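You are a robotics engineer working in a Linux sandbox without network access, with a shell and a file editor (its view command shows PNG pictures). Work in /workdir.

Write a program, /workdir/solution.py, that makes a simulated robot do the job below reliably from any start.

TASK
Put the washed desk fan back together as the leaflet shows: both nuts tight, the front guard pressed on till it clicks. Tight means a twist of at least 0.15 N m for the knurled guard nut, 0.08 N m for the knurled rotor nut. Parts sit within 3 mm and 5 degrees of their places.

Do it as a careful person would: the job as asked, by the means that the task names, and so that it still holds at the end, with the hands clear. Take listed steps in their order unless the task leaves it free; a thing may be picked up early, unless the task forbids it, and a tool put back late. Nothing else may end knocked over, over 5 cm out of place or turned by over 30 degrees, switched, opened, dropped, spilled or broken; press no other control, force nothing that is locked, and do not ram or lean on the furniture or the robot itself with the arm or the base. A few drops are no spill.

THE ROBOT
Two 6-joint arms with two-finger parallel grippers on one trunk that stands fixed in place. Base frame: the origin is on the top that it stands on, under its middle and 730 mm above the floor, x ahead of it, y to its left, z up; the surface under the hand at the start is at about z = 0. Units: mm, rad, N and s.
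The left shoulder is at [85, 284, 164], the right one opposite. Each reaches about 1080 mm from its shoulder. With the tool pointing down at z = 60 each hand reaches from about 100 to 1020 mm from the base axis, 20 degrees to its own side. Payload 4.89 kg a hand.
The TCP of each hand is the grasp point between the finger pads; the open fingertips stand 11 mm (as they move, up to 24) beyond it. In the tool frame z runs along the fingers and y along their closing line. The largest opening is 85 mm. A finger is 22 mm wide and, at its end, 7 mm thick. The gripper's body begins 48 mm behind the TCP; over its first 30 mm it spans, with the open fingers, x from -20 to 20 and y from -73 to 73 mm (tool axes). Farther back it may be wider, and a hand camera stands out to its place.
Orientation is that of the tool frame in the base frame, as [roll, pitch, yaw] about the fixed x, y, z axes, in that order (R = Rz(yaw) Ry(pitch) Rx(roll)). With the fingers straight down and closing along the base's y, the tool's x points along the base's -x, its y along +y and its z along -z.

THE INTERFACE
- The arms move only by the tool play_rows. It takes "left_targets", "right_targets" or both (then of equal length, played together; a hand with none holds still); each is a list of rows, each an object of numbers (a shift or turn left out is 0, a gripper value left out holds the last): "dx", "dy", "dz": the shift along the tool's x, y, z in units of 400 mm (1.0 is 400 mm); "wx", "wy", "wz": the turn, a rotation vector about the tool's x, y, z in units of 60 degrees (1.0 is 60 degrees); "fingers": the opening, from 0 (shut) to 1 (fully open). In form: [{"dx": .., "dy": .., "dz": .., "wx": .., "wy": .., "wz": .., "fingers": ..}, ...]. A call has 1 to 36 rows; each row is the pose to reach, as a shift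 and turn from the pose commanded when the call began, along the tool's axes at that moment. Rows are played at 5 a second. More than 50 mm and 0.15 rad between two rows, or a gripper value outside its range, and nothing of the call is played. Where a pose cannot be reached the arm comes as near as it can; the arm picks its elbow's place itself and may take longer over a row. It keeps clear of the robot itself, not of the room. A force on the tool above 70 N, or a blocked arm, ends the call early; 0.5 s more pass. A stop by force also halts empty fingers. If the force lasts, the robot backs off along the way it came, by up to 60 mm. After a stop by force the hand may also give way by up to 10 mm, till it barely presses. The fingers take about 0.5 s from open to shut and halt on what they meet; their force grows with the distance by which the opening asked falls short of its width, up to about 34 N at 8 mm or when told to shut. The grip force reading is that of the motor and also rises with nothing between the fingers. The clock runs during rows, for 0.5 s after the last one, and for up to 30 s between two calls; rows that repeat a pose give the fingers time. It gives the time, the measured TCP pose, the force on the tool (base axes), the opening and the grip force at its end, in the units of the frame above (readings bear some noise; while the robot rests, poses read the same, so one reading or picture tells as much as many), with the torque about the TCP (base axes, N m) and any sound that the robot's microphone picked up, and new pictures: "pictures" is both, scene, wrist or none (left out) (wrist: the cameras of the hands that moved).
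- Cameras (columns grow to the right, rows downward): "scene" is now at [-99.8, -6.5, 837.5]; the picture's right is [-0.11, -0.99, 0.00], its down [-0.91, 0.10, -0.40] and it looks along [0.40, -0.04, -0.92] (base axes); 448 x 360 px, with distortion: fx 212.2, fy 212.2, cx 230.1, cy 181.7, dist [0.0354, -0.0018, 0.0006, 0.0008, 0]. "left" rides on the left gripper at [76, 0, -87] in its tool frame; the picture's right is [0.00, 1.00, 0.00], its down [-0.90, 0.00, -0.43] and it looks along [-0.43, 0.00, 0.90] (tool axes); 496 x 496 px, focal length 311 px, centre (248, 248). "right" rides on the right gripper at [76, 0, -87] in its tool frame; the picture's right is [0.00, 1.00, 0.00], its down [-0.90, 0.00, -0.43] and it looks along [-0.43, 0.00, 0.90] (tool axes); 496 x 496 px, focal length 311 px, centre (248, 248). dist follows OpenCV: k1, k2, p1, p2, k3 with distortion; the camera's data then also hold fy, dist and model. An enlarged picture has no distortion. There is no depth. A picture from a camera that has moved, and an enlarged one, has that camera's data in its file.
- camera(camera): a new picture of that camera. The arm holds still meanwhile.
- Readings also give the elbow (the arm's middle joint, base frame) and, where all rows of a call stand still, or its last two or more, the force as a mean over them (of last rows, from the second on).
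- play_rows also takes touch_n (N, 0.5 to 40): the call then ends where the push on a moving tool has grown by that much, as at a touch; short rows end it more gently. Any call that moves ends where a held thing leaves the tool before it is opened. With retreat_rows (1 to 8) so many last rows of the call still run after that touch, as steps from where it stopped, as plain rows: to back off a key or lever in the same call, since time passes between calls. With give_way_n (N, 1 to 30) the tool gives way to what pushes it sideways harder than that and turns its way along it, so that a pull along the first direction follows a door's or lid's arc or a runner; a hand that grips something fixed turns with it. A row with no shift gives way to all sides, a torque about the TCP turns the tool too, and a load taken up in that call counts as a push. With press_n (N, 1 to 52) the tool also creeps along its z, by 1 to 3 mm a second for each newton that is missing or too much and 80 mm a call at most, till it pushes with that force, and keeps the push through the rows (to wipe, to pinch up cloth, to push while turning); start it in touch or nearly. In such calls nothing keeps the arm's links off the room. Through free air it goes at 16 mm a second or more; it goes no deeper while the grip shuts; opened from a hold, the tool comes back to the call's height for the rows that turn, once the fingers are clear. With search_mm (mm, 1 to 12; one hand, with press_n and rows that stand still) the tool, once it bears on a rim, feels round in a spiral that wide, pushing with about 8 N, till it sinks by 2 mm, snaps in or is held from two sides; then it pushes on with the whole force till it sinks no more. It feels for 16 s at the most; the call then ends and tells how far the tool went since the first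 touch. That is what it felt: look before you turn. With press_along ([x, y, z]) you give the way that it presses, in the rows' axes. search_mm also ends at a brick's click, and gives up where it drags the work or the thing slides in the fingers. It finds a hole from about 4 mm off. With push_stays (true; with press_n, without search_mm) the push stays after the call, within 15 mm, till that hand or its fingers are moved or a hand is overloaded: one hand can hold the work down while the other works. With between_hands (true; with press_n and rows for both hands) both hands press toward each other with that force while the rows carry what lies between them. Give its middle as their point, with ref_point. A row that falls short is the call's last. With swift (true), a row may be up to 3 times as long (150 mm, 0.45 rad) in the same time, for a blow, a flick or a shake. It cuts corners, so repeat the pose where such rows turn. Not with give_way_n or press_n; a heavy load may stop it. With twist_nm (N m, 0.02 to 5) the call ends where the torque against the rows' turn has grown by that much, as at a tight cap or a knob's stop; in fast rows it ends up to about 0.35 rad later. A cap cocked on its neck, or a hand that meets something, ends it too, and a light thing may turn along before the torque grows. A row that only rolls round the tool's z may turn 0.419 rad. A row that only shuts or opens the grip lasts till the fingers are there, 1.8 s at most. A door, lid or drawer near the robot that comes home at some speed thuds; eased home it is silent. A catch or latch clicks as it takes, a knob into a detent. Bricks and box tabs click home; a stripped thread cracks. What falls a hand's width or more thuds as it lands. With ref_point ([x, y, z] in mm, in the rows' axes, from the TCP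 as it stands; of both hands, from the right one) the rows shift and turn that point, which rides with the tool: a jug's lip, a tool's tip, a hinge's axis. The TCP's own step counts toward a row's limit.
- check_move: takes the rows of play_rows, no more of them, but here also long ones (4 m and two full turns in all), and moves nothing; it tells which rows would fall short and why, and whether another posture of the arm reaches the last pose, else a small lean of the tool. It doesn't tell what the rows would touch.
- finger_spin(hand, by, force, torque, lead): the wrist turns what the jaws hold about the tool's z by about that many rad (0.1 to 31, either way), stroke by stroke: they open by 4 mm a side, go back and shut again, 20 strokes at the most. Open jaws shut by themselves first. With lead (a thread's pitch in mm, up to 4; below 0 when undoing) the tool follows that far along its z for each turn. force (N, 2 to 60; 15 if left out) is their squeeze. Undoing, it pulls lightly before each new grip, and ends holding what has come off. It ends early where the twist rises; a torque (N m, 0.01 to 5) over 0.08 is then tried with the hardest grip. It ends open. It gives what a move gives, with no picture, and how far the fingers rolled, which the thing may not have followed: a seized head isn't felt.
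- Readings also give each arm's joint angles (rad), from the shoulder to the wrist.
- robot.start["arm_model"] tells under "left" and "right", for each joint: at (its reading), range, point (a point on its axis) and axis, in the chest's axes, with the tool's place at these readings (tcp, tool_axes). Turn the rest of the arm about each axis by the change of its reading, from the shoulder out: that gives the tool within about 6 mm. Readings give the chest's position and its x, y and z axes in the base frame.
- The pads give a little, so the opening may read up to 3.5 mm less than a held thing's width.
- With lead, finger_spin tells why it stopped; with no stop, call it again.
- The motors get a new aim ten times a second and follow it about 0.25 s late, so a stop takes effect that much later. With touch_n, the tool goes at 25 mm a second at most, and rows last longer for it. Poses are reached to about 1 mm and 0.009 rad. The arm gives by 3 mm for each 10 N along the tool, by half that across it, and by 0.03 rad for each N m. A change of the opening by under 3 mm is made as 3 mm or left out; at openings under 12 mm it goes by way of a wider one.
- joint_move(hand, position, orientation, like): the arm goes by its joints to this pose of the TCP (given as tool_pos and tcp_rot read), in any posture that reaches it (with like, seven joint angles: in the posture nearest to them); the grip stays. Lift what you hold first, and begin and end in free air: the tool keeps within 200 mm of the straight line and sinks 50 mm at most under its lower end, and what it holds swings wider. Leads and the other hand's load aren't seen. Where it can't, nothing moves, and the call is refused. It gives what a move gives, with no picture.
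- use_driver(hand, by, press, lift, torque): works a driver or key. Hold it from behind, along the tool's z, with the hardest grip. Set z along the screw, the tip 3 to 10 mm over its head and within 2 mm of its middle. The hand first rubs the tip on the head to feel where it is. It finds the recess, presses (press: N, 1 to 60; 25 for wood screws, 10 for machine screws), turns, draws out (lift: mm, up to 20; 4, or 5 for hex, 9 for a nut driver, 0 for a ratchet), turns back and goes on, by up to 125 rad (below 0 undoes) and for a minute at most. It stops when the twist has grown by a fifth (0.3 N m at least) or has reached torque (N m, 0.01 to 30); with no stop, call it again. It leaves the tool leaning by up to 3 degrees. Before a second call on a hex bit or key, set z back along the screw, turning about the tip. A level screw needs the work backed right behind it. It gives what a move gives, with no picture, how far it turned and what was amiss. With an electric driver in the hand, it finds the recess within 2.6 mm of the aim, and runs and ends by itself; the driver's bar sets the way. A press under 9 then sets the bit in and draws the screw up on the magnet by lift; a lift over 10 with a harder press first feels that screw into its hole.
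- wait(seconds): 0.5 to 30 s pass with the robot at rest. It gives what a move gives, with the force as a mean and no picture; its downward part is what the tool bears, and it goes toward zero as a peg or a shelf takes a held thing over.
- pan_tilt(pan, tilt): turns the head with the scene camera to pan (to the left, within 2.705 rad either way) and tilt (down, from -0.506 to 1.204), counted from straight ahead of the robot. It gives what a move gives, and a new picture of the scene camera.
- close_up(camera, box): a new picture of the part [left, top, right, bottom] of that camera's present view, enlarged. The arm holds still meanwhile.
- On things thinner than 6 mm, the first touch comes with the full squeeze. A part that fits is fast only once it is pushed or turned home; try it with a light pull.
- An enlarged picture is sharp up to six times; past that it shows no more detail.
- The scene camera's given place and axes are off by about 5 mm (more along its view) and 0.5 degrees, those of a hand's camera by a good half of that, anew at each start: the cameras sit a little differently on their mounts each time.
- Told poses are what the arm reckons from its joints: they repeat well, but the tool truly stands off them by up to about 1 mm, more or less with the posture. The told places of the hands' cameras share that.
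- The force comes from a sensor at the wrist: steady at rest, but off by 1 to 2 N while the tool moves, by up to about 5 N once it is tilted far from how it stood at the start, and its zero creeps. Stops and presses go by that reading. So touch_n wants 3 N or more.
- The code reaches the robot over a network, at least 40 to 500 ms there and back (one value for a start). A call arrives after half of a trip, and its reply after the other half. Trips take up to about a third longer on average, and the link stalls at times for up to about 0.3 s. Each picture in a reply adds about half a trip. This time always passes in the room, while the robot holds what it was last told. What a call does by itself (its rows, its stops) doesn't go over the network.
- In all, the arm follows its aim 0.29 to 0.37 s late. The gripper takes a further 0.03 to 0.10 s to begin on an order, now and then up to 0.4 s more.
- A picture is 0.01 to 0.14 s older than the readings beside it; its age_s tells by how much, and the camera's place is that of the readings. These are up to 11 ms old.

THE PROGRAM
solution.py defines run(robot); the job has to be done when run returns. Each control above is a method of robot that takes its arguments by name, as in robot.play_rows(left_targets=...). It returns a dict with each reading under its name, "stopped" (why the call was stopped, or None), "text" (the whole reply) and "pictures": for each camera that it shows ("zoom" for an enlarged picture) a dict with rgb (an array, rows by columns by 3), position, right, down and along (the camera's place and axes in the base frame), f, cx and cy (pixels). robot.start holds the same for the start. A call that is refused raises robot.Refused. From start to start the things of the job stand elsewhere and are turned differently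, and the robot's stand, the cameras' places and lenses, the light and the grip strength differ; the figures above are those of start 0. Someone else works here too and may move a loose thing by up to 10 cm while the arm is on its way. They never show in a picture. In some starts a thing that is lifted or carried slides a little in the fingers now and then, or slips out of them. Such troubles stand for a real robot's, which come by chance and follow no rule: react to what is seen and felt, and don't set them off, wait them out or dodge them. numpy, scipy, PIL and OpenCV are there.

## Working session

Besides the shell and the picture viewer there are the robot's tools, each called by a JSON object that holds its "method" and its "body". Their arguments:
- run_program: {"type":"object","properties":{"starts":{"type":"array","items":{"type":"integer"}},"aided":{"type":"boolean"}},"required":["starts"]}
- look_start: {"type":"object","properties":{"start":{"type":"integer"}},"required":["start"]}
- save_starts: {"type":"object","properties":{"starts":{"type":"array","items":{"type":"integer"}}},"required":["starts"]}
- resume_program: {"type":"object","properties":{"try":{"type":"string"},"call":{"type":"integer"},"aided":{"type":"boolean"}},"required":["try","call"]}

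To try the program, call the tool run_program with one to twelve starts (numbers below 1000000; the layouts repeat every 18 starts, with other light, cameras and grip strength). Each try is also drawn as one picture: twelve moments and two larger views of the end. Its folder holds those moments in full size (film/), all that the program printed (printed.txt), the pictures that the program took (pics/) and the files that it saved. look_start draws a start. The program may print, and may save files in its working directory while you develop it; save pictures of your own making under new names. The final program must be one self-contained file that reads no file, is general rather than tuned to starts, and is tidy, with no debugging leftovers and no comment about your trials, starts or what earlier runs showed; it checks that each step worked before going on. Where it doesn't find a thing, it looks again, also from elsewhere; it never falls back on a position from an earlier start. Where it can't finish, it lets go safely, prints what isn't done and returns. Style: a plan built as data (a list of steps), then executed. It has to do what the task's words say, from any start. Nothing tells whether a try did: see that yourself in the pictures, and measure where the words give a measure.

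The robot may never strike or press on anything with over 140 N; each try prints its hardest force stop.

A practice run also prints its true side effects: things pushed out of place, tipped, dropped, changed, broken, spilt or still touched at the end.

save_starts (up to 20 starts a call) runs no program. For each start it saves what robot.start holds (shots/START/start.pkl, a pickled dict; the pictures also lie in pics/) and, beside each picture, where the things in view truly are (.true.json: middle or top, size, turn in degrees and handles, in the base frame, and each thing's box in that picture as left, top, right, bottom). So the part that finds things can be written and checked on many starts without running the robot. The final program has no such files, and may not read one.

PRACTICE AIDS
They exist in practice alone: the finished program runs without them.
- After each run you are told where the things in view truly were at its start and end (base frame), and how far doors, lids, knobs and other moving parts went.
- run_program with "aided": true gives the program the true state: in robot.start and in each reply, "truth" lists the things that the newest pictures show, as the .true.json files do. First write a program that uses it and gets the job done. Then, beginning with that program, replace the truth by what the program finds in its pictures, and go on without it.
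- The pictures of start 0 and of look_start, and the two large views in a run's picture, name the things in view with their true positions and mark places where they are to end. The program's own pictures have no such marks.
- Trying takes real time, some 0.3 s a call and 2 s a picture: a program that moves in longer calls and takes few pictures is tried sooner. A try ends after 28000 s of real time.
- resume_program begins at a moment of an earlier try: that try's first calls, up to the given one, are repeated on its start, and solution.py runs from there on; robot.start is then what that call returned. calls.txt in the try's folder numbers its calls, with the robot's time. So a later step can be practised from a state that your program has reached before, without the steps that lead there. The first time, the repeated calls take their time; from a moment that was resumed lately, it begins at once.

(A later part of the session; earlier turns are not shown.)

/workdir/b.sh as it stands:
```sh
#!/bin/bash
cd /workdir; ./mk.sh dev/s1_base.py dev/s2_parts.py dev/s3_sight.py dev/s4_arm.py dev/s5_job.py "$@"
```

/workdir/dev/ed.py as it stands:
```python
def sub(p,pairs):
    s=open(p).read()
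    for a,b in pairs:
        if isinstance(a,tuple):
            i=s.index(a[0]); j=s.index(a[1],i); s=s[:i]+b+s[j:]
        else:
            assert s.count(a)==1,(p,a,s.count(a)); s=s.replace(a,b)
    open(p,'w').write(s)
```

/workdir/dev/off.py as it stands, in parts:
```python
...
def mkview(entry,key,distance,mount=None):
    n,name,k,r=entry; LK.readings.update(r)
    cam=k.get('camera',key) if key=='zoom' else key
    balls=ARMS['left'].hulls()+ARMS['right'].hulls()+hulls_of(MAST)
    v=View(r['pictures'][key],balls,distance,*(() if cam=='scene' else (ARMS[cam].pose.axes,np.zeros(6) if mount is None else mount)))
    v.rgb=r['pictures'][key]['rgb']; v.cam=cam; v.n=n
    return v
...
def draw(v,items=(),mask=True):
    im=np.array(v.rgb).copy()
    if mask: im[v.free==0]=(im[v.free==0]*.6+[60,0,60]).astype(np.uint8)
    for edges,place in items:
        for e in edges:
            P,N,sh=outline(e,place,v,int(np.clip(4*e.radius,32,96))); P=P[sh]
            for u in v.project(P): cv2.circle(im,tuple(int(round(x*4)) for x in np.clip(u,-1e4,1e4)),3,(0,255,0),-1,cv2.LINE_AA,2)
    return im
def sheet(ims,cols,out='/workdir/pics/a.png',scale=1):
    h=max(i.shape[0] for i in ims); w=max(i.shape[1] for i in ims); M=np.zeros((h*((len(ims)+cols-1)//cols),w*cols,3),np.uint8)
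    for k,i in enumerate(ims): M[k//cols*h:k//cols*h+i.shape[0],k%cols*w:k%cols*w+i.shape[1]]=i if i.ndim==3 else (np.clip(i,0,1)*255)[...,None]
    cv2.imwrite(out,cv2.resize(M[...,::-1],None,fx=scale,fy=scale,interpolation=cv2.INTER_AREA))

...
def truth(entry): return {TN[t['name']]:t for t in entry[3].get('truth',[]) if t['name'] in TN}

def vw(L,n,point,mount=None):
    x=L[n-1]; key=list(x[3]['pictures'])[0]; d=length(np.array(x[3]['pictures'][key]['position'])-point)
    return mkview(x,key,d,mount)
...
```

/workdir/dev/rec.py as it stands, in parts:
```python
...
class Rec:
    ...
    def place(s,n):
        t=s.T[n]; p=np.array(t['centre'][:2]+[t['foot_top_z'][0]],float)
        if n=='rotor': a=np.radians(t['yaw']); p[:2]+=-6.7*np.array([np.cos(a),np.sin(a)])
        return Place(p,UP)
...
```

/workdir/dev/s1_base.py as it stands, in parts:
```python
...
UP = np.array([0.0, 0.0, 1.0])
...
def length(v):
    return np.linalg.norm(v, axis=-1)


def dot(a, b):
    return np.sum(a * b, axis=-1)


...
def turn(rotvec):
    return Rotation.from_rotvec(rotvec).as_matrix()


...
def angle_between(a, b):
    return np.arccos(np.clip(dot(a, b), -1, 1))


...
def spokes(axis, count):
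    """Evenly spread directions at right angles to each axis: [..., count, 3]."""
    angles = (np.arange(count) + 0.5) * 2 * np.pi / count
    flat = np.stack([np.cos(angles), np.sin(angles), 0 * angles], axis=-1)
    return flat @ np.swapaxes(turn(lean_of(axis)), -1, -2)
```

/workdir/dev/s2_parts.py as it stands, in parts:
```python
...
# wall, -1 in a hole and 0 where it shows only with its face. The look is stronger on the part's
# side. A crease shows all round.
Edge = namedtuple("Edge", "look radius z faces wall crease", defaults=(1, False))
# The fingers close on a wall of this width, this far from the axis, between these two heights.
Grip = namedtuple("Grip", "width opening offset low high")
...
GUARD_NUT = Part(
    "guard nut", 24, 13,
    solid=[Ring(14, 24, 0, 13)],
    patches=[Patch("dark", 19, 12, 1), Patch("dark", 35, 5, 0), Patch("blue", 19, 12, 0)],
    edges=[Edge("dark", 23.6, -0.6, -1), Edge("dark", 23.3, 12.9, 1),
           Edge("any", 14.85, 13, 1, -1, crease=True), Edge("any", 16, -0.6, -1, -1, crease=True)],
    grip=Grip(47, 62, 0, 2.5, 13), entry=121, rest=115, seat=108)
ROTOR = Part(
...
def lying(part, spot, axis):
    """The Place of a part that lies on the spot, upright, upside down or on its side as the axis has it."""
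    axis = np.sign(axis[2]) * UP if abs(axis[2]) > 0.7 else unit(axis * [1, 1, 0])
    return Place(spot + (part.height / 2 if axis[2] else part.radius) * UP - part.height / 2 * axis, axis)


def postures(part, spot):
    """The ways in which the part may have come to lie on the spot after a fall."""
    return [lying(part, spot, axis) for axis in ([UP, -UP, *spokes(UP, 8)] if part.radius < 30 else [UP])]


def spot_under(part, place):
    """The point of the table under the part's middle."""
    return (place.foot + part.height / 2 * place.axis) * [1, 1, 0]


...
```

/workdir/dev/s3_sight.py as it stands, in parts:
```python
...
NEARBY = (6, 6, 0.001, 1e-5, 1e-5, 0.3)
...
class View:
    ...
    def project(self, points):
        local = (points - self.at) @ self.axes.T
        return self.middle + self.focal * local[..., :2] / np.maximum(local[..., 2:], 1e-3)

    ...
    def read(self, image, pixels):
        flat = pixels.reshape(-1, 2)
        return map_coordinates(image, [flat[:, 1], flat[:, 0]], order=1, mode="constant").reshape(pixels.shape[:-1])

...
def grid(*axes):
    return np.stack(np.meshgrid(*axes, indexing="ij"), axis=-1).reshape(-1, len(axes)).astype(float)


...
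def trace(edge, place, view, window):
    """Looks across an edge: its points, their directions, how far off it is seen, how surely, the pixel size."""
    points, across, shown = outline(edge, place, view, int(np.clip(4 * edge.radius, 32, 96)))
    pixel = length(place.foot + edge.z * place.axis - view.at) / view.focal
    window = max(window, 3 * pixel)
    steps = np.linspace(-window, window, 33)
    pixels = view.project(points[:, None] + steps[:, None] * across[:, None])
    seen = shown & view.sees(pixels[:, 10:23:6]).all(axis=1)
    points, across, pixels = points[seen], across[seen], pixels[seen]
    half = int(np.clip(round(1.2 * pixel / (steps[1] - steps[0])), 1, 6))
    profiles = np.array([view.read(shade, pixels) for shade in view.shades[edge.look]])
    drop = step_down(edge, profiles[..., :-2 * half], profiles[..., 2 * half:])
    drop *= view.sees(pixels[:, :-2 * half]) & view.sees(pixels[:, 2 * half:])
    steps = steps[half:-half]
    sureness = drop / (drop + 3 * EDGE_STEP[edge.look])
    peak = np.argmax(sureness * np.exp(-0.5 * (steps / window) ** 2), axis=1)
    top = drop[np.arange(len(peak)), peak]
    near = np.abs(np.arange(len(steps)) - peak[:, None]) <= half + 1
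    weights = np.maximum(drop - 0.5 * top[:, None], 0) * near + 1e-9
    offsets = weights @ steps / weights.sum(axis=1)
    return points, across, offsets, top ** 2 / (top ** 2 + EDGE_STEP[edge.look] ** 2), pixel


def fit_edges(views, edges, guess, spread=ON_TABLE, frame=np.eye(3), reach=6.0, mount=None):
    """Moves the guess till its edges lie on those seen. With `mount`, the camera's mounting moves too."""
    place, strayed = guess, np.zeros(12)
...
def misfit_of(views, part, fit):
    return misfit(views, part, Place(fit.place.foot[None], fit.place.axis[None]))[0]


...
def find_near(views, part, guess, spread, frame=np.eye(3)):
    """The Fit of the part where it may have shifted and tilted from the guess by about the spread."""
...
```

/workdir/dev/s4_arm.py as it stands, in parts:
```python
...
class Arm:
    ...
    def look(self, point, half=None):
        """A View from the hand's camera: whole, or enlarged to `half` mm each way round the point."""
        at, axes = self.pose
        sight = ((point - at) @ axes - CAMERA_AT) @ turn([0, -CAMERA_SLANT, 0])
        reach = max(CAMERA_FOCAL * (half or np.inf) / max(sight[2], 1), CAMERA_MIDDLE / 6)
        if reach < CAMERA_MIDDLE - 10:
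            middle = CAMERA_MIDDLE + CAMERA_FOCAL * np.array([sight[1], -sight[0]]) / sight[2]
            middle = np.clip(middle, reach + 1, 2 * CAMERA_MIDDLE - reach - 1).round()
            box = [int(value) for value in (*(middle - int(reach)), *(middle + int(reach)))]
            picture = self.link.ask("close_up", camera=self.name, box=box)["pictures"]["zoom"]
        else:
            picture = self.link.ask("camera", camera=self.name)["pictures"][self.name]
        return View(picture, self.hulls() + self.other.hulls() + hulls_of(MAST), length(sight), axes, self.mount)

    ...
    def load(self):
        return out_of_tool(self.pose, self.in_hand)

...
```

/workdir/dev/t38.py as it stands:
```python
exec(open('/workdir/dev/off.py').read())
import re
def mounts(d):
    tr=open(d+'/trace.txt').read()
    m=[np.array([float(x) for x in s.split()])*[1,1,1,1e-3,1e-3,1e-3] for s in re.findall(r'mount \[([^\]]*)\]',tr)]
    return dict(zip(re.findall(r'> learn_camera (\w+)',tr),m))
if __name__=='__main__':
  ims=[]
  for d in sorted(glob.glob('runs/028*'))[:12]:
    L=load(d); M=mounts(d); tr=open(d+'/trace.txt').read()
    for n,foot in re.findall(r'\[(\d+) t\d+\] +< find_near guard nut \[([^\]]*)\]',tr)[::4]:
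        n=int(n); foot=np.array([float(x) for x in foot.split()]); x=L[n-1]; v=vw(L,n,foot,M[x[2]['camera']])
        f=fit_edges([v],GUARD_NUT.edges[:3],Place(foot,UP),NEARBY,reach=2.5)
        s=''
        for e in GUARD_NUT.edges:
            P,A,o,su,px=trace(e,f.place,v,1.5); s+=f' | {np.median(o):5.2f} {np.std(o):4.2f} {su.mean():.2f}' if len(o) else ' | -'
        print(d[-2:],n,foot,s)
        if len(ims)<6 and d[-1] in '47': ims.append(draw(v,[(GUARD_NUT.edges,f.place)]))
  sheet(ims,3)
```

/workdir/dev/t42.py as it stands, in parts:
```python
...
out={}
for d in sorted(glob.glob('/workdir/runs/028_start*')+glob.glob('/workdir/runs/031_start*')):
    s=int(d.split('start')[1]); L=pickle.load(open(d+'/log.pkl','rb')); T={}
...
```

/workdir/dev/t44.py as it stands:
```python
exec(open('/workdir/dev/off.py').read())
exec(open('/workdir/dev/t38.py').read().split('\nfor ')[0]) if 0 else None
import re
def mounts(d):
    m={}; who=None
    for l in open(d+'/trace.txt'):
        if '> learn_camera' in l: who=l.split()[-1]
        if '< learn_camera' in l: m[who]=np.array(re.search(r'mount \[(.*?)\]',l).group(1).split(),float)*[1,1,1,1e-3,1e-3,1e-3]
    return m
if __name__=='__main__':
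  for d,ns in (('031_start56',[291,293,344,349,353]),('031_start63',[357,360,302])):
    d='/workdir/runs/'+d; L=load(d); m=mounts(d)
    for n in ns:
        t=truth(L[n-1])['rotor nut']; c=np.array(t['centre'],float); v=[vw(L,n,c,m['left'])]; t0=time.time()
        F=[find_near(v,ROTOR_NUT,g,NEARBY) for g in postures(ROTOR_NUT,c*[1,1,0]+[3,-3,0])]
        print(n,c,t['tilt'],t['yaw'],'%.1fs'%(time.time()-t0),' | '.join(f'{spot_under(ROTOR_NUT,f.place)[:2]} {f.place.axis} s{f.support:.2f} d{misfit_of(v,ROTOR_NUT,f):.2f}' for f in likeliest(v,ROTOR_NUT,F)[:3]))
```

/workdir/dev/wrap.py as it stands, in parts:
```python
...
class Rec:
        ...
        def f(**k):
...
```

```bash
cd /workdir && for s in 65 63 60; do echo == $s; grep -n "guard nut" runs/032_start$s/trace.txt | grep -E "refit|find_fallen|DROP" | cut -c1-200 | head -30; done
```

```text
== 65
11:[17 t7]   < refit guard nut [171.6 430.6   0. ] 0.0deg s0.64  d0.25 T[177. 434.   0.] tilt 0 yaw -12.0 
60:[119 t140]   < refit guard nut [179.4 433.3   0. ] 0.0deg s0.69  d0.26 T[177. 434.   0.] tilt 0 yaw -12.0 
70:[137 t174]   < refit guard nut [178.7 434.3  -0. ] 0.0deg s0.65  d0.21 T[177. 434.   0.] tilt 0 yaw -12.0 
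71:[139 t177]   < refit guard nut [178.9 434.2  -0. ] 0.0deg s0.65  d0.23 T[177. 434.   0.] tilt 0 yaw -12.0 
84:[154 t202]   < refit guard nut [259.6 220.2   0. ] 0.0deg s0.64  d0.21 T[259. 220.   0.] tilt 0 yaw 4.0 
85:[156 t205]   < refit guard nut [259.1 220.2  -0. ] 0.0deg s0.70  d0.20 T[259. 220.   0.] tilt 0 yaw 4.0 
92:[162 t214]     DROP over guard nut [  5.2  24.1 186.6]
105:[176 t225]   < refit guard nut [11.9 69.7 24. ] 90.0deg s0.60 (next 0.46 180deg) d0.44 T[265. 161.   7.] tilt 180 yaw -7.0 
114:[193 t257]    < find_fallen guard nut [369.7 170.6 144.1] 64.9deg s0.58 d0.42 | [266.8 157.2  39.7] 174.2deg s0.34 d0.48 T[265. 161.   7.] tilt 180 yaw -7.0 cpu14.7
118:[197 t280]    < refit guard nut [385.5 172.4 144.1] 64.9deg s0.69  d0.51 T[265. 161.   7.] tilt 180 yaw -7.0 
120:[200 t283]    < refit guard nut [385.7 172.5 144.1] 64.9deg s0.68  d0.61 T[265. 161.   7.] tilt 180 yaw -7.0 
121:[202 t286]    < refit guard nut [380.1 182.7 144.1] 64.9deg s0.56  d0.39 T[265. 161.   7.] tilt 180 yaw -7.0 
123:[206 t291]    < refit guard nut [382.6 170.5 144.1] 64.9deg s0.61  d0.45 T[265. 161.   7.] tilt 180 yaw -7.0 
125:[209 t294]    < refit guard nut [382.5 169.7 144.1] 64.9deg s0.60  d0.70 T[265. 161.   7.] tilt 180 yaw -7.0 
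126:[211 t297]    < refit guard nut [378.9 182.6 144.1] 64.9deg s0.61  d0.45 T[265. 161.   7.] tilt 180 yaw -7.0 
128:[215 t301]    < refit guard nut [379.7 170.8 144.1] 64.9deg s0.67  d0.42 T[265. 161.   7.] tilt 180 yaw -7.0 
130:[218 t304]    < refit guard nut [380.7 171.5 144.1] 64.9deg s0.63  d0.82 T[265. 161.   7.] tilt 180 yaw -7.0 
142:[231 t312]   < refit guard nut [146.9 388.2  24. ] 90.0deg s0.30 (next 0.26 90deg) d0.59 T[265. 161.   7.] tilt 180 yaw -7.0 cpu2.2
143:[232 t312]   < refit guard nut [12.3 69.9 24. ] 90.0deg s0.59 (next 0.56 90deg) d0.51 T[265. 161.   7.] tilt 180 yaw -7.0 
152:[250 t348]    < find_fallen guard nut [259.7 140.1  48.4] 119.4deg s0.35 d0.46 | [241.1 -54.1 202.9] 100.5deg s0.68 d0.91 T[265. 161.   7.] tilt 180 yaw -7.0 cpu13.8
156:[254 t368]    < refit guard nut [254.2 152.8  48.4] 119.4deg s0.22  d0.38 T[265. 161.   7.] tilt 180 yaw -7.0 
158:[259 t379]    < refit guard nut [266.2 160.6  13. ] 180.0deg s0.55 (next 0.54 0deg) d0.37 T[265. 161.   7.] tilt 180 yaw -7.0 cpu2.4
160:[263 t392]    < refit guard nut [266.5 160.5  13. ] 180.0deg s0.64 (next 0.53 0deg) d0.33 T[265. 161.   7.] tilt 180 yaw -7.0 cpu2.2
161:[265 t397]    < refit guard nut [266.4 160.9  13. ] 180.0deg s0.63 (next 0.56 0deg) d0.44 T[265. 161.   7.] tilt 180 yaw -7.0 cpu2.0
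178:[294 t450]   < refit guard nut [285.6 148.2  24. ] 90.0deg s0.64 (next 0.48 0deg) d0.19 T[287. 154.  24.] tilt 90 yaw 165.0 cpu2.2
180:[297 t455]   < refit guard nut [285.6 149.6  24. ] 90.0deg s0.74 (next 0.73 90deg) d0.18 T[287. 154.  24.] tilt 90 yaw 165.0 cpu2.4
182:[301 t465]   < refit guard nut [289.3 159.7  24. ] 90.0deg s0.62 (next 0.56 90deg) d0.47 T[287. 154.  24.] tilt 90 yaw 165.0 cpu2.5
184:[305 t478]   < refit guard nut [289.  159.6  24. ] 90.0deg s0.64 (next 0.57 90deg) d0.40 T[287. 154.  24.] tilt 90 yaw 165.0 cpu2.4
185:[307 t484]   < refit guard nut [288.9 159.5  24. ] 90.0deg s0.64 (next 0.58 90deg) d0.24 T[287. 154.  24.] tilt 90 yaw 165.0 cpu2.5
197:[323 t509]   < refit guard nut [265.7 226.3  24. ] 90.0deg s0.65 (next 0.61 90deg) d0.38 T[260. 223.  24.] tilt 90 yaw 120.0 cpu2.5
== 63
11:[17 t8]   < refit guard nut [177.4 297.4  -0. ] 0.0deg s0.76  d0.20 T[181. 294.   0.] tilt 0 yaw -95.0 
60:[117 t144]   < refit guard nut [182.4 294.2   0. ] 0.0deg s0.77  d0.20 T[181. 294.   0.] tilt 0 yaw -95.0 
70:[136 t181]   < refit guard nut [181.4 294.3   0. ] 0.0deg s0.65  d0.19 T[181. 294.   0.] tilt 0 yaw -95.0 
71:[138 t184]   < refit guard nut [181.7 293.8   0. ] 0.0deg s0.62  d0.21 T[181. 294.   0.] tilt 0 yaw -95.0 
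84:[151 t203]   < refit guard nut [179.6 159.9   0. ] 0.0deg s0.66  d0.19 T[179. 160.   0.] tilt 0 yaw -124.0 
85:[153 t206]   < refit guard nut [179.4 159.9   0. ] 0.0deg s0.62  d0.20 T[179. 160.   0.] tilt 0 yaw -124.0 
92:[159 t217]     DROP over guard nut [-41.6  25.3 185.9]
105:[174 t229]   < refit guard nut [274.1  58.7  13. ] 180.0deg s0.70 (next 0.68 0deg) d0.34 T[274.  58.   7.] tilt 180 yaw -121.0 cpu2.2
106:[175 t229]   < refit guard nut [274.4  57.9  13. ] 180.0deg s0.60 (next 0.59 0deg) d0.46 T[274.  58.   7.] tilt 180 yaw -121.0 cpu2.3
115:[192 t265]    < find_fallen guard nut [274.3  57.6   4.5] 15.8deg s0.46 d0.39 | [461.3  88.2 204.5] 105.5deg s0.79 d0.50 T[274.  58.   7.] tilt 180 yaw -121.0 cpu14.1
123:[205 t302]   < refit guard nut [273.6  59.1  13. ] 180.0deg s0.54 (next 0.49 0deg) d0.29 T[274.  58.   7.] tilt 180 yaw -121.0 cpu2.3
125:[208 t307]   < refit guard nut [273.2  59.1  13. ] 180.0deg s0.47 (next 0.44 0deg) d0.32 T[274.  58.   7.] tilt 180 yaw -121.0 cpu2.4
126:[210 t313]   < refit guard nut [273.2  59.   13. ] 180.0deg s0.53 (next 0.42 0deg) d0.50 T[274.  58.   7.] tilt 180 yaw -121.0 cpu2.3
139:[224 t336]   < refit guard nut [197.4  80.4  13. ] 180.0deg s0.71 (next 0.61 0deg) d0.25 T[199.  80.   7.] tilt 180 yaw -107.0 cpu2.2
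141:[227 t342]   < refit guard nut [197.8  80.3  13. ] 180.0deg s0.74 (next 0.62 0deg) d0.32 T[199.  80.   7.] tilt 180 yaw -107.0 cpu2.0
142:[229 t347]   < refit guard nut [199.6  80.    0. ] 0.0deg s0.74 (next 0.69 180deg) d0.74 T[199.  80.   7.] tilt 180 yaw -107.0 cpu2.3
144:[233 t356]   < refit guard nut [199.4  80.1  13. ] 180.0deg s0.61 (next 0.52 0deg) d0.18 T[199.  80.   7.] tilt 180 yaw -107.0 cpu2.2
146:[236 t363]   < refit guard nut [199.   80.2  13. ] 180.0deg s0.67 (next 0.55 0deg) d0.21 T[199.  80.   7.] tilt 180 yaw -107.0 cpu2.1
147:[238 t369]   < refit guard nut [198.8  80.   13. ] 180.0deg s0.55 (next 0.52 0deg) d0.16 T[199.  80.   7.] tilt 180 yaw -107.0 cpu2.4
166:[259 t396]   < refit guard nut [173.6  22.6   0. ] 0.0deg s0.77 (next 0.76 180deg) d0.30 T[174.  23.   7.] tilt 180 yaw -125.0 
167:[260 t396]   < refit guard nut [174.4  22.   13. ] 180.0deg s0.73 (next 0.72 0deg) d0.16 T[174.  23.   7.] tilt 180 yaw -125.0 cpu2.1
176:[278 t433]    < find_fallen guard nut [465.3  89.3 199.9] 105.6deg s0.80 d0.52 | [483.9 112.7 171.1] 119.1deg s0.70 d0.56 T[174.  23.   7.] tilt 180 yaw -125.0 cpu13.0
180:[282 t453]    < refit guard nut [462.9  89.2 199.9] 105.6deg s0.34  d0.94 T[174.  23.   7.] tilt 180 yaw -125.0 
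182:[285 t456]    < refit guard nut [462.1  88.1 199.9] 105.6deg s0.38  d0.82 T[174.  23.   7.] tilt 180 yaw -125.0 
184:[288 t458]    < refit guard nut [461.3  86.9 199.9] 105.6deg s0.44  d0.66 T[174.  23.   7.] tilt 180 yaw -125.0 
186:[291 t461]    < refit guard nut [461.4  87.  199.9] 105.6deg s0.46  d0.65 T[174.  23.   7.] tilt 180 yaw -125.0 
187:[293 t464]    < refit guard nut [458.4  86.9 199.9] 105.6deg s0.44  d0.85 T[174.  23.   7.] tilt 180 yaw -125.0 
189:[297 t468]    < refit guard nut [459.1  86.  199.9] 105.6deg s0.35  d0.69 T[174.  23.   7.] tilt 180 yaw -125.0 
191:[300 t471]    < refit guard nut [462.1  96.1 199.9] 105.6deg s0.43  d0.63 T[174.  23.   7.] tilt 180 yaw -125.0 
203:[313 t481]   < refit guard nut [173.5  22.9   0. ] 0.0deg s0.75 (next 0.74 180deg) d0.32 T[174.  23.   7.] tilt 180 yaw -125.0 cpu2.3
== 60
11:[17 t7]   < refit guard nut [223.5 308.9  -0. ] 0.0deg s0.68  d0.20 T[221. 308.   0.] tilt 0 yaw 63.0 
61:[117 t126]   < refit guard nut [221.9 308.   -0. ] 0.0deg s0.76  d0.21 T[221. 308.   0.] tilt 0 yaw 63.0 
71:[135 t157]   < refit guard nut [220.5 307.8   0. ] 0.0deg s0.72  d0.18 T[221. 308.   0.] tilt 0 yaw 63.0 
73:[139 t165]   < refit guard nut [220.5 308.4   0. ] 0.0deg s0.62  d0.21 T[221. 308.   0.] tilt 0 yaw 63.0 
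74:[141 t168]   < refit guard nut [220.6 308.5   0. ] 0.0deg s0.61  d0.21 T[221. 308.   0.] tilt 0 yaw 63.0 
87:[155 t185]   < refit guard nut [279.8 239.9   0. ] 0.0deg s0.60  d0.21 T[280. 239.   0.] tilt 0 yaw 62.0 
88:[157 t188]   < refit guard nut [279.7 239.9   0. ] 0.0deg s0.63  d0.22 T[280. 239.   0.] tilt 0 yaw 62.0 
96:[164 t201]     DROP over guard nut [ 57.6  37.7 189.2]
109:[178 t211]   < refit guard nut [332.7  58.8   0. ] 0.0deg s0.70 (next 0.66 180deg) d0.24 T[332.  60.   7.] tilt 180 yaw -124.0 cpu2.3
110:[179 t211]   < refit guard nut [333.7  60.2   0. ] 0.0deg s0.69 (next 0.62 180deg) d0.32 T[332.  60.   7.] tilt 180 yaw -124.0 cpu2.3
119:[196 t243]    < find_fallen guard nut [334.9  63.1   0.7] 30.5deg s0.41 d0.36 | [327.7  58.5  14.3] 2.5deg s0.37 d0.43 T[332.  60.   7.] tilt 180 yaw -124.0 cpu15.1
127:[214 t290]   < refit guard nut [333.9  62.8   0.7] 30.5deg s0.25  d0.51 T[332.  60.   7.] tilt 180 yaw -124.0 
129:[218 t293]   < refit guard nut [331.7  59.3   0. ] 0.0deg s0.54 (next 0.51 180deg) d0.25 T[332.  60.   7.] tilt 180 yaw -124.0 cpu2.4
130:[220 t298]   < refit guard nut [332.1  59.5   0. ] 0.0deg s0.61 (next 0.53 180deg) d0.41 T[332.  60.   7.] tilt 180 yaw -124.0 cpu2.4
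```

```bash
cd /workdir && cat > dev/t49.py <<'E'
__name__='x'; exec(open('/workdir/dev/t44.py').read())
import glob
# collect guard nut crops with truth
D=[]
for d in sorted(glob.glob('/workdir/runs/032_start*'))+sorted(glob.glob('/workdir/runs/031_start*'))[:5]:
    L=load(d); m=mounts(d); T={}
    ns=[int(re.match(r'\[(\d+)',l).group(1)) for l in open(d+'/trace.txt') if '< refit guard nut' in l]
    for n in sorted(set(ns)):
        x=L[n-1]
        if x[1]!='close_up': continue
        t=truth(x).get('guard nut')
        if not t or t['centre'][2]>30: continue
        c=np.array(t['centre'],float); cam=x[2]['camera']
        v=vw(L,n,c,m.get(cam))
        u=v.project(c)
        if not (40<u[0]<v.rgb.shape[1]-40 and 40<u[1]<v.rgb.shape[0]-40): continue
        D.append((d[-11:],n,t,x,m.get(cam),length(v.at-c)))
pickle.dump(D,open('/workdir/dev/gn.pkl','wb'))
print(len(D),[(d[0][-2:],d[1],d[2]['tilt'],int(d[5])) for d in D if d[2]['tilt']>5])
ims=[]
for d in [d for d in D if d[2]['tilt']>170][::2][:10]+[d for d in D if d[2]['tilt']<5][::8][:10]:
    im=cv2.resize(np.clip(d[3][3]['pictures']['zoom']['rgb']*1.6,0,255).astype(np.uint8),(280,280),interpolation=cv2.INTER_AREA)
    cv2.putText(im,f"{d[0][-2:]} {d[1]} t{d[2]['tilt']} {int(d[5])}",(3,14),0,.5,(255,0,0),1); ims.append(im)
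sheet(ims,5)
E
python3 dev/t49.py
```

```text
136 [('56', 390, 35, 578), ('56', 391, 35, 690), ('56', 520, 35, 381), ('56', 523, 35, 381), ('60', 178, 180, 605), ('60', 179, 180, 685), ('60', 214, 180, 161), ('60', 218, 180, 164), ('60', 220, 180, 136), ('63', 174, 180, 604), ('63', 175, 180, 688), ('63', 205, 180, 164), ('63', 208, 180, 160), ('63', 210, 180, 130), ('63', 224, 180, 157), ('63', 227, 180, 158), ('63', 229, 180, 130), ('63', 233, 180, 159), ('63', 236, 180, 163), ('63', 238, 180, 137), ('63', 259, 180, 636), ('63', 260, 180, 680), ('63', 313, 180, 637), ('63', 314, 180, 680), ('63', 365, 180, 637), ('63', 366, 180, 682), ('63', 416, 180, 636), ('63', 417, 180, 680), ('63', 473, 180, 636), ('63', 474, 180, 681), ('63', 528, 180, 635), ('63', 529, 180, 681), ('63', 568, 180, 637), ('63', 569, 180, 681), ('63', 606, 180, 637), ('63', 607, 180, 680), ('63', 660, 180, 636), ('63', 661, 180, 680), ('63', 714, 180, 637), ('63', 715, 180, 681), ('63', 755, 180, 636), ('63', 756, 180, 681), ('63', 809, 180, 637), ('63', 810, 180, 680), ('63', 860, 180, 637), ('63', 861, 180, 681), ('63', 906, 180, 636), ('63', 907, 180, 681), ('65', 254, 180, 177), ('65', 259, 180, 150), ('65', 263, 180, 155), ('65', 265, 180, 128), ('65', 294, 90, 155), ('65', 297, 90, 156), ('65', 301, 90, 148), ('65', 305, 90, 151), ('65', 307, 90, 126), ('65', 323, 90, 141), ('65', 327, 90, 142), ('65', 332, 90, 143), ('65', 337, 90, 142), ('65', 342, 90, 142), ('65', 347, 90, 142)]
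```

View /workdir/pics/a.png

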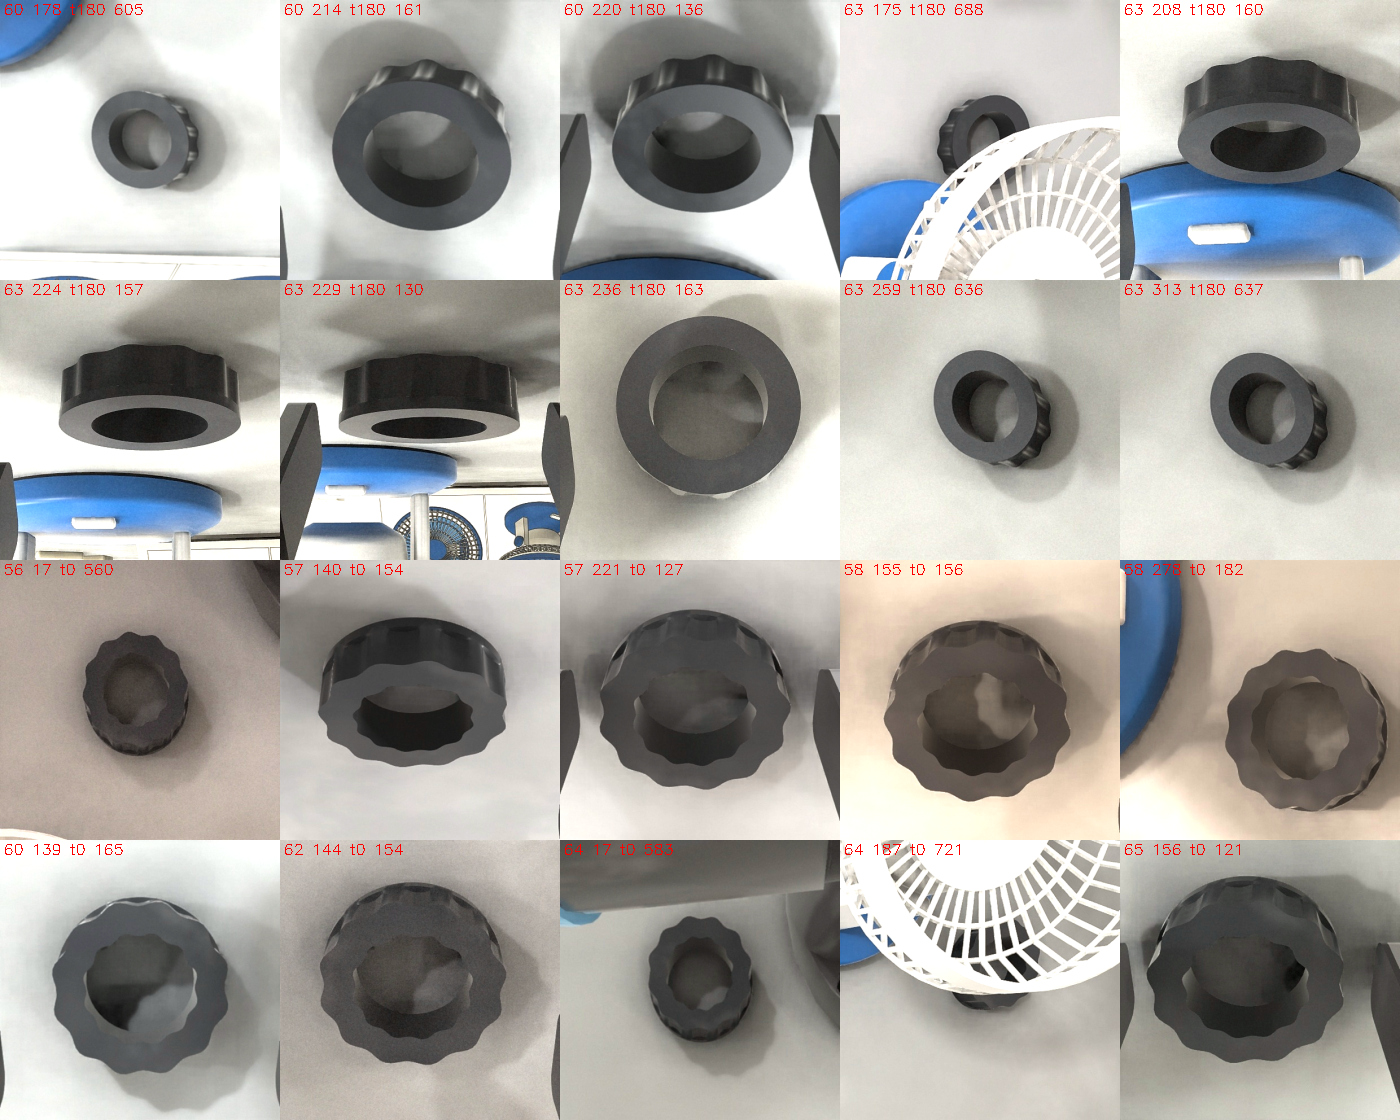

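```bash
cd /workdir && python3 - <<'E'
exec(open('dev/ed.py').read())
sub('dev/s2_parts.py',[('''# side. A crease shows all round.
Edge = namedtuple("Edge", "look radius z faces wall crease", defaults=(1, False))''','''# side. A crease shows all round. A knurled edge swings in and out by "wave", LOBES times a turn.
Edge = namedtuple("Edge", "look radius z faces wall crease wave", defaults=(1, False, 0))
LOBES = 12'''),
('''    edges=[Edge("dark", 23.6, -0.6, -1), Edge("dark", 23.3, 12.9, 1),
           Edge("any", 14.85, 13, 1, -1, crease=True), Edge("any", 16, -0.6, -1, -1, crease=True)],''',
'''    edges=[Edge("dark", 23.6, -0.6, -1), Edge("dark", 23.3, 12.9, 1, wave=0.7),
           Edge("any", 14.85, 13, 1, -1, crease=True, wave=0.7), Edge("any", 16, -0.6, -1, -1, crease=True)],''')])
sub('dev/s3_sight.py',[('''    window = max(window, 3 * pixel)
''','''    window = max(window, 3 * pixel) + edge.wave
'''),
('''    offsets = weights @ steps / weights.sum(axis=1)
''','''    offsets = weights @ steps / weights.sum(axis=1)
    if edge.wave:
        lobes = np.exp(2j * np.pi * LOBES * np.flatnonzero(seen) / len(seen))
        lobes *= dot(across, spokes(place.axis, len(seen))[seen])
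        offsets -= edge.wave * np.real(lobes * np.exp(1j * np.angle(np.vdot(lobes, offsets * top))))
''')])
E
cat > dev/t50.py <<'E'
__name__='x'; exec(open('/workdir/dev/t44.py').read())
D=pickle.load(open('/workdir/dev/gn.pkl','rb'))
def V(d):
    c=np.array(d[2]['centre'],float); return mkview(d[3],'zoom',d[5],d[4]),c
near=[d for d in D if d[5]<200]
import matplotlib; matplotlib.use('Agg'); import matplotlib.pyplot as plt
sel=[d for d in near if d[2]['tilt']>170][::3][:4]+[d for d in near if d[2]['tilt']<5][::8][:4]
E_=[Edge("dark", 23.6, -0.6, -1), Edge("dark", 23.3, 12.9, 1),Edge("any", 14.85, 13, 1, -1, crease=True), Edge("any", 16, -0.6, -1, -1, crease=True),Edge("any",24,0,-1,0),Edge("any",23.3,13,1,0)]
fig,ax=plt.subplots(8,6,figsize=(18,13))
for i,d in enumerate(sel):
    v,c=V(d); g=lying(GUARD_NUT,c*[1,1,0],UP if d[2]['tilt']<5 else -UP); f=find_near([v],GUARD_NUT,g,NEARBY)
    for j,e in enumerate(E_):
        P,N,o,s,px=trace(e,f.place,v,2.5); a=np.degrees(np.arctan2(*(P-f.place.foot)[:,1::-1].T))
        ax[i,j].scatter(a,o,c=s,s=9,vmin=0,vmax=1); ax[i,j].set_ylim(-2,2); ax[i,j].set_xlim(-180,180); ax[i,j].grid(); ax[i,j].set_title(f'{d[1]} t{d[2]["tilt"]} s{f.support:.2f} r{e.radius} z{e.z}',fontsize=8)
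plt.tight_layout(); plt.savefig('/workdir/pics/a.png',dpi=80)
E
python3 dev/t50.py; cat /tmp/dry0.txt
```

```text
Traceback (most recent call last):
  File "/workdir/dev/dry.py", line 45, in <module>
    for l in p.imap(dry,[(l,s) for s in seeds for l in lays]):
                                        ^^^^^
TypeError: 'int' object is not iterableTraceback (most recent call last):
  File "/workdir/dev/t50.py", line 6, in <module>
    import matplotlib; matplotlib.use('Agg'); import matplotlib.pyplot as plt
    ^^^^^^^^^^^^^^^^^
ModuleNotFoundError: No module named 'matplotlib'
```

View /workdir/pics/a.png

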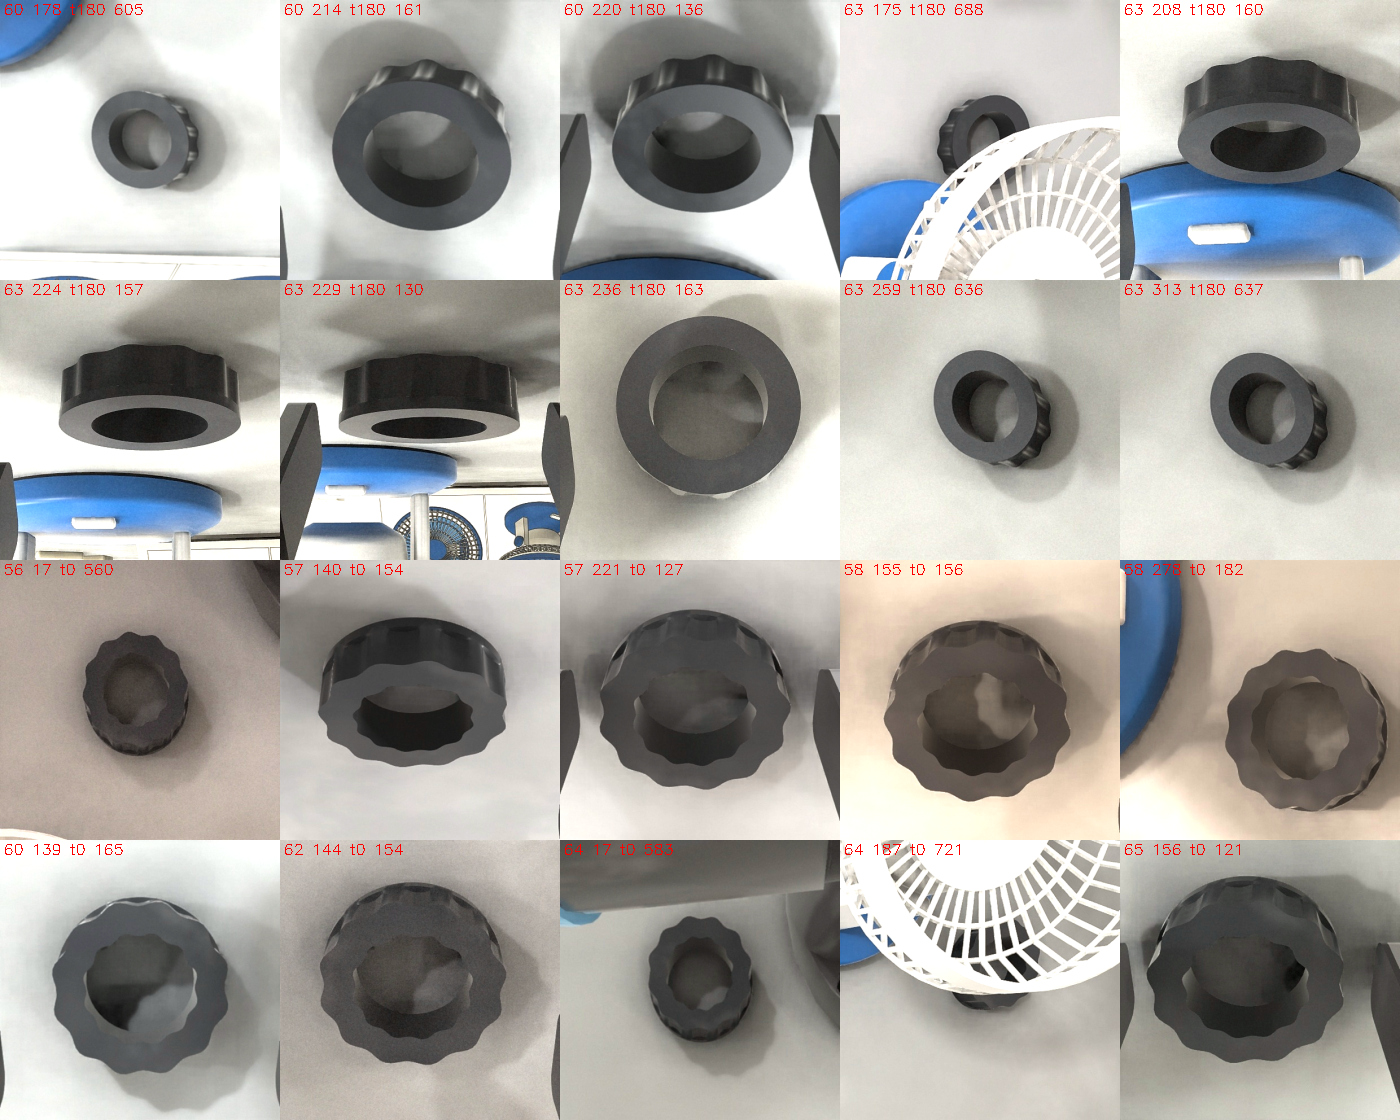

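```bash
cd /workdir && python3 - <<'E'
s=open('dev/t50.py').read()
s=s[:s.index('import matplotlib')]+'''
sel=[d for d in near if d[2]['tilt']>170][::3][:4]+[d for d in near if d[2]['tilt']<5][::8][:3]
E_=[Edge("dark", 23.6, -0.6, -1), Edge("dark", 23.3, 12.9, 1),Edge("any", 14.85, 13, 1, -1, crease=True), Edge("any", 16, -0.6, -1, -1, crease=True),Edge("any",24,0,-1,0),Edge("any",23.3,13,1,0)]
ims=[]
for i,d in enumerate(sel):
    v,c=V(d); g=lying(GUARD_NUT,c*[1,1,0],UP if d[2]['tilt']<5 else -UP); f=find_near([v],GUARD_NUT,g,NEARBY)
    for j,e in enumerate(E_):
        P,N,o,s,px=trace(e,f.place,v,2.5); a=np.degrees(np.arctan2(*(P-f.place.foot)[:,1::-1].T))
        im=np.full((100,200,3),255,np.uint8); im[50]=150; im[25]=im[75]=220; im[0]=im[:,0]=0
        for x,y,w in zip(a,o,s): cv2.circle(im,(int((x+180)/1.8),int(50-25*y)),1,(int(255*(1-w)),int(200*(1-w)),int(200*(1-w))),-1)
        cv2.putText(im,f'{d[1]} t{d[2]["tilt"]} s{f.support:.2f} r{e.radius} z{e.z}',(2,10),0,.35,(0,0,200),1); ims.append(im)
sheet(ims,6)
'''
open('dev/t50.py','w').write(s)
E
python3 dev/t50.py
```

```text
(no output)
```

View /workdir/pics/a.png

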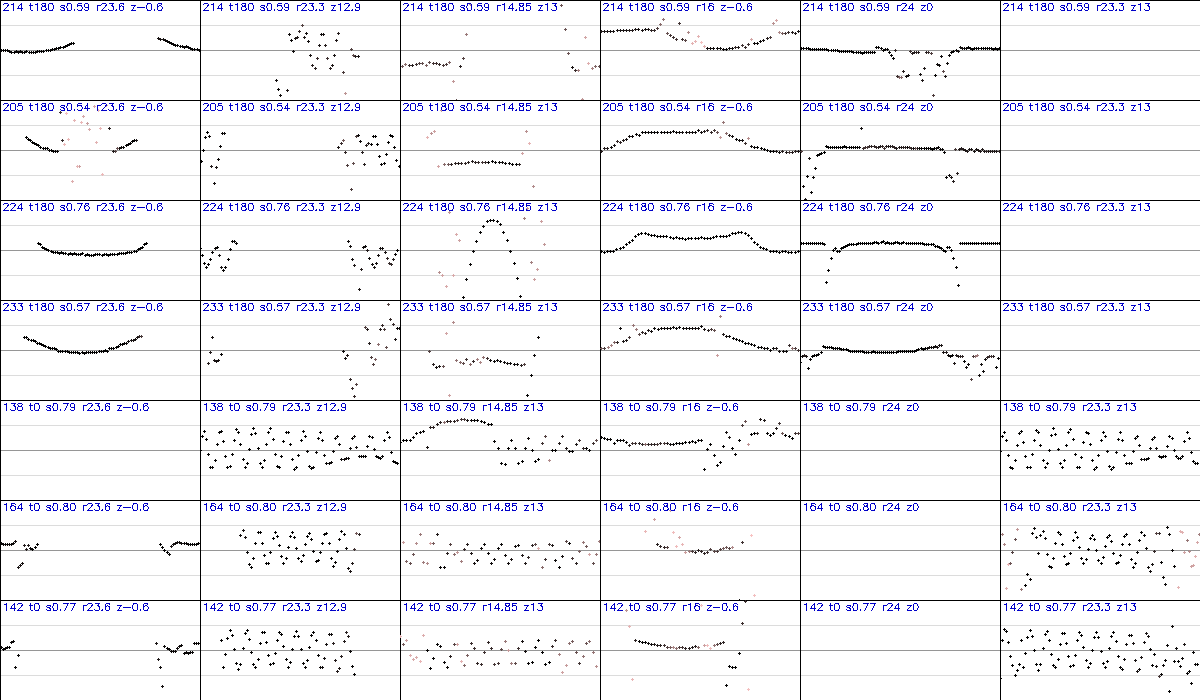

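```bash
cd /workdir && python3 - <<'E'
exec(open('dev/ed.py').read())
sub('dev/s2_parts.py',[(('    edges=[Edge("dark", 23.6, -0.6, -1)','    grip=Grip(47'),
'''    edges=[Edge("dark", 23.9, -0.15, -1), Edge("dark", 23.35, 12.9, 1, wave=0.75),
           Edge("any", 14.85, 13, 1, 0, wave=0.5), Edge("any", 15.6, 0, -1, -1, crease=True), Edge("any", 24, 0, -1, 0)],
''')])
E
cat > dev/t51.py <<'E'
__name__='x'; exec(open('/workdir/dev/t44.py').read())
D=pickle.load(open('/workdir/dev/gn.pkl','rb'))
seen=set()
for d in D:
    key=(d[0],d[2]['tilt'],tuple(d[2]['centre']),int(d[5]/10))
    if key in seen or d[2]['tilt']==35: continue
    seen.add(key)
    if d[2]['tilt']<5 and np.random.default_rng(d[1]).uniform()>.4: continue
    c=np.array(d[2]['centre'],float); v=[mkview(d[3],'zoom',d[5],d[4])]
    G=postures(GUARD_NUT,c*[1,1,0]+[1,-1,0])
    if d[2]['tilt']!=90: G=G[:2]
    F=sorted([find_near(v,GUARD_NUT,g,NEARBY) for g in G],key=lambda f:-f.support); o=[f for f in F if angle_between(f.place.axis,F[0].place.axis)>1][0]
    t=round(np.degrees(angle_between(F[0].place.axis,UP)))
    print(d[0][-2:],d[1],int(d[5]),d[2]['tilt'],'OK ' if t==d[2]['tilt'] else 'BAD',f'{F[0].support:.2f} {o.support:.2f} d{misfit_of(v,GUARD_NUT,F[0]):.2f}',(spot_under(GUARD_NUT,F[0].place)-c)[:2].round(1),F[0].place.axis if t==90 else '',end=' | ' if t!=90 else '\n')
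E
python3 dev/t51.py
```

```text
56 155 152 0 OK  0.88 0.56 d0.37 [1.1 0.1]  | 56 157 125 0 OK  0.85 0.57 d0.55 [1.2 0.2]  | 57 162 154 0 OK  0.76 0.51 d0.22 [-1.3  0.4]  | 57 164 127 0 OK  0.80 0.57 d0.22 [-0.9  0.7]  | 58 136 156 0 OK  0.83 0.54 d0.16 [-0.5  0.2]  | 58 142 133 0 OK  0.78 0.52 d0.23 [-0.3  0.2]  | 58 155 156 0 OK  0.79 0.51 d0.19 [-0.2  0.6]  | 58 157 128 0 OK  0.78 0.52 d0.22 [-0.   0.8]  | 58 285 129 0 OK  0.82 0.53 d0.62 [-0.5 -0.2]  | 60 155 163 0 OK  0.77 0.50 d0.21 [-0.   0.9]  | 60 157 136 0 OK  0.77 0.54 d0.22 [-0.2  0.9]  | 60 178 605 180 OK  0.81 0.56 d0.20 [ 0.6 -0.4]  | 60 179 685 180 OK  0.72 0.59 d0.31 [ 1.4 -0.6]  | 60 214 161 180 OK  0.82 0.49 d0.17 [0.3 0.2]  | 60 220 136 180 OK  0.89 0.55 d0.24 [0.3 0.3]  | 62 129 161 0 OK  0.84 0.54 d0.18 [0.9 0.8]  | 63 136 162 0 OK  0.80 0.52 d0.19 [ 0.6 -0. ]  | 63 174 604 180 OK  0.86 0.56 d0.30 [0.2 0.7]  | 63 175 688 180 OK  0.69 0.48 d0.44 [ 0.4 -0.1]  | 63 205 164 180 OK  0.79 0.51 d0.27 [-0.3  0.9]  | 63 210 130 180 OK  0.77 0.48 d0.45 [0.  0.6]  | 63 224 157 180 OK  0.97 0.70 d0.24 [-0.3  0.1]  | 63 229 130 180 OK  0.96 0.74 d0.41 [-0.7  0.1]  | 63 236 163 180 OK  0.85 0.52 d0.16 [-0.2 -0.2]  | 63 259 636 180 OK  0.91 0.61 d0.21 [-0.2  0.2]  | 63 260 680 180 OK  0.85 0.61 d0.17 [ 0.5 -1.1]  | 64 149 133 0 BAD 0.82 0.81 d0.31 [0.8 0. ]  | 64 162 161 0 OK  0.77 0.50 d0.20 [-0.8 -0.2]  | 64 167 135 0 OK  0.77 0.55 d0.19 [-1.  -0.1]  | 64 187 721 0 BAD 0.51 0.48 d0.46 [ 2.  -1.5]  | 65 156 121 0 OK  0.80 0.52 d0.20 [0.2 0.1]  | 65 254 177 180 OK  0.91 0.60 d0.21 [ 1.7 -0.1]  | 65 259 150 180 OK  0.80 0.48 d0.41 [ 1.1 -0.4]  | 65 265 128 180 OK  0.90 0.57 d0.42 [ 1.6 -0.2]  | 65 294 155 90 OK  0.85 0.59 d0.44 [ 0.5 -0.3] [-0.27 -0.96  0.  ]
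65 301 148 90 OK  0.78 0.53 d0.43 [ 0.7 -0.1] [-0.27 -0.96  0.  ]
65 307 126 90 OK  0.88 0.53 d0.20 [ 0.2 -0.7] [-0.27 -0.96  0.  ]
65 323 141 90 OK  0.84 0.59 d0.34 [0.3 0.3] [-0.87 -0.5  -0.  ]
```

```bash
cd /workdir && cat > dev/t52.py <<'E'
__name__='x'; exec(open('/workdir/dev/t44.py').read())
D=pickle.load(open('/workdir/dev/gn.pkl','rb')); ims=[]
for d in D:
    if d[0][-2:]=='64' and d[1]==149:
        c=np.array(d[2]['centre'],float); v=[mkview(d[3],'zoom',d[5],d[4])]
        for g in postures(GUARD_NUT,c*[1,1,0]+[1,-1,0])[:2]:
            f=find_near(v,GUARD_NUT,g,NEARBY); ims.append(draw(v[0],[(GUARD_NUT.edges,f.place)])); print(f)
sheet(ims,2)
E
python3 dev/t52.py; (OMP_NUM_THREADS=1 OPENBLAS_NUM_THREADS=1 python3 dev/dry.py [0] > /tmp/dry0.txt 2>&1 &)
```

```text
Fit(place=Place(foot=array([ 96.69, 305.24,   0.  ]), axis=array([ 0., -0.,  1.])), support=np.float32(0.8148399))
Fit(place=Place(foot=array([ 97.76, 305.02,  13.  ]), axis=array([-0., -0., -1.])), support=np.float32(0.82070506))
```

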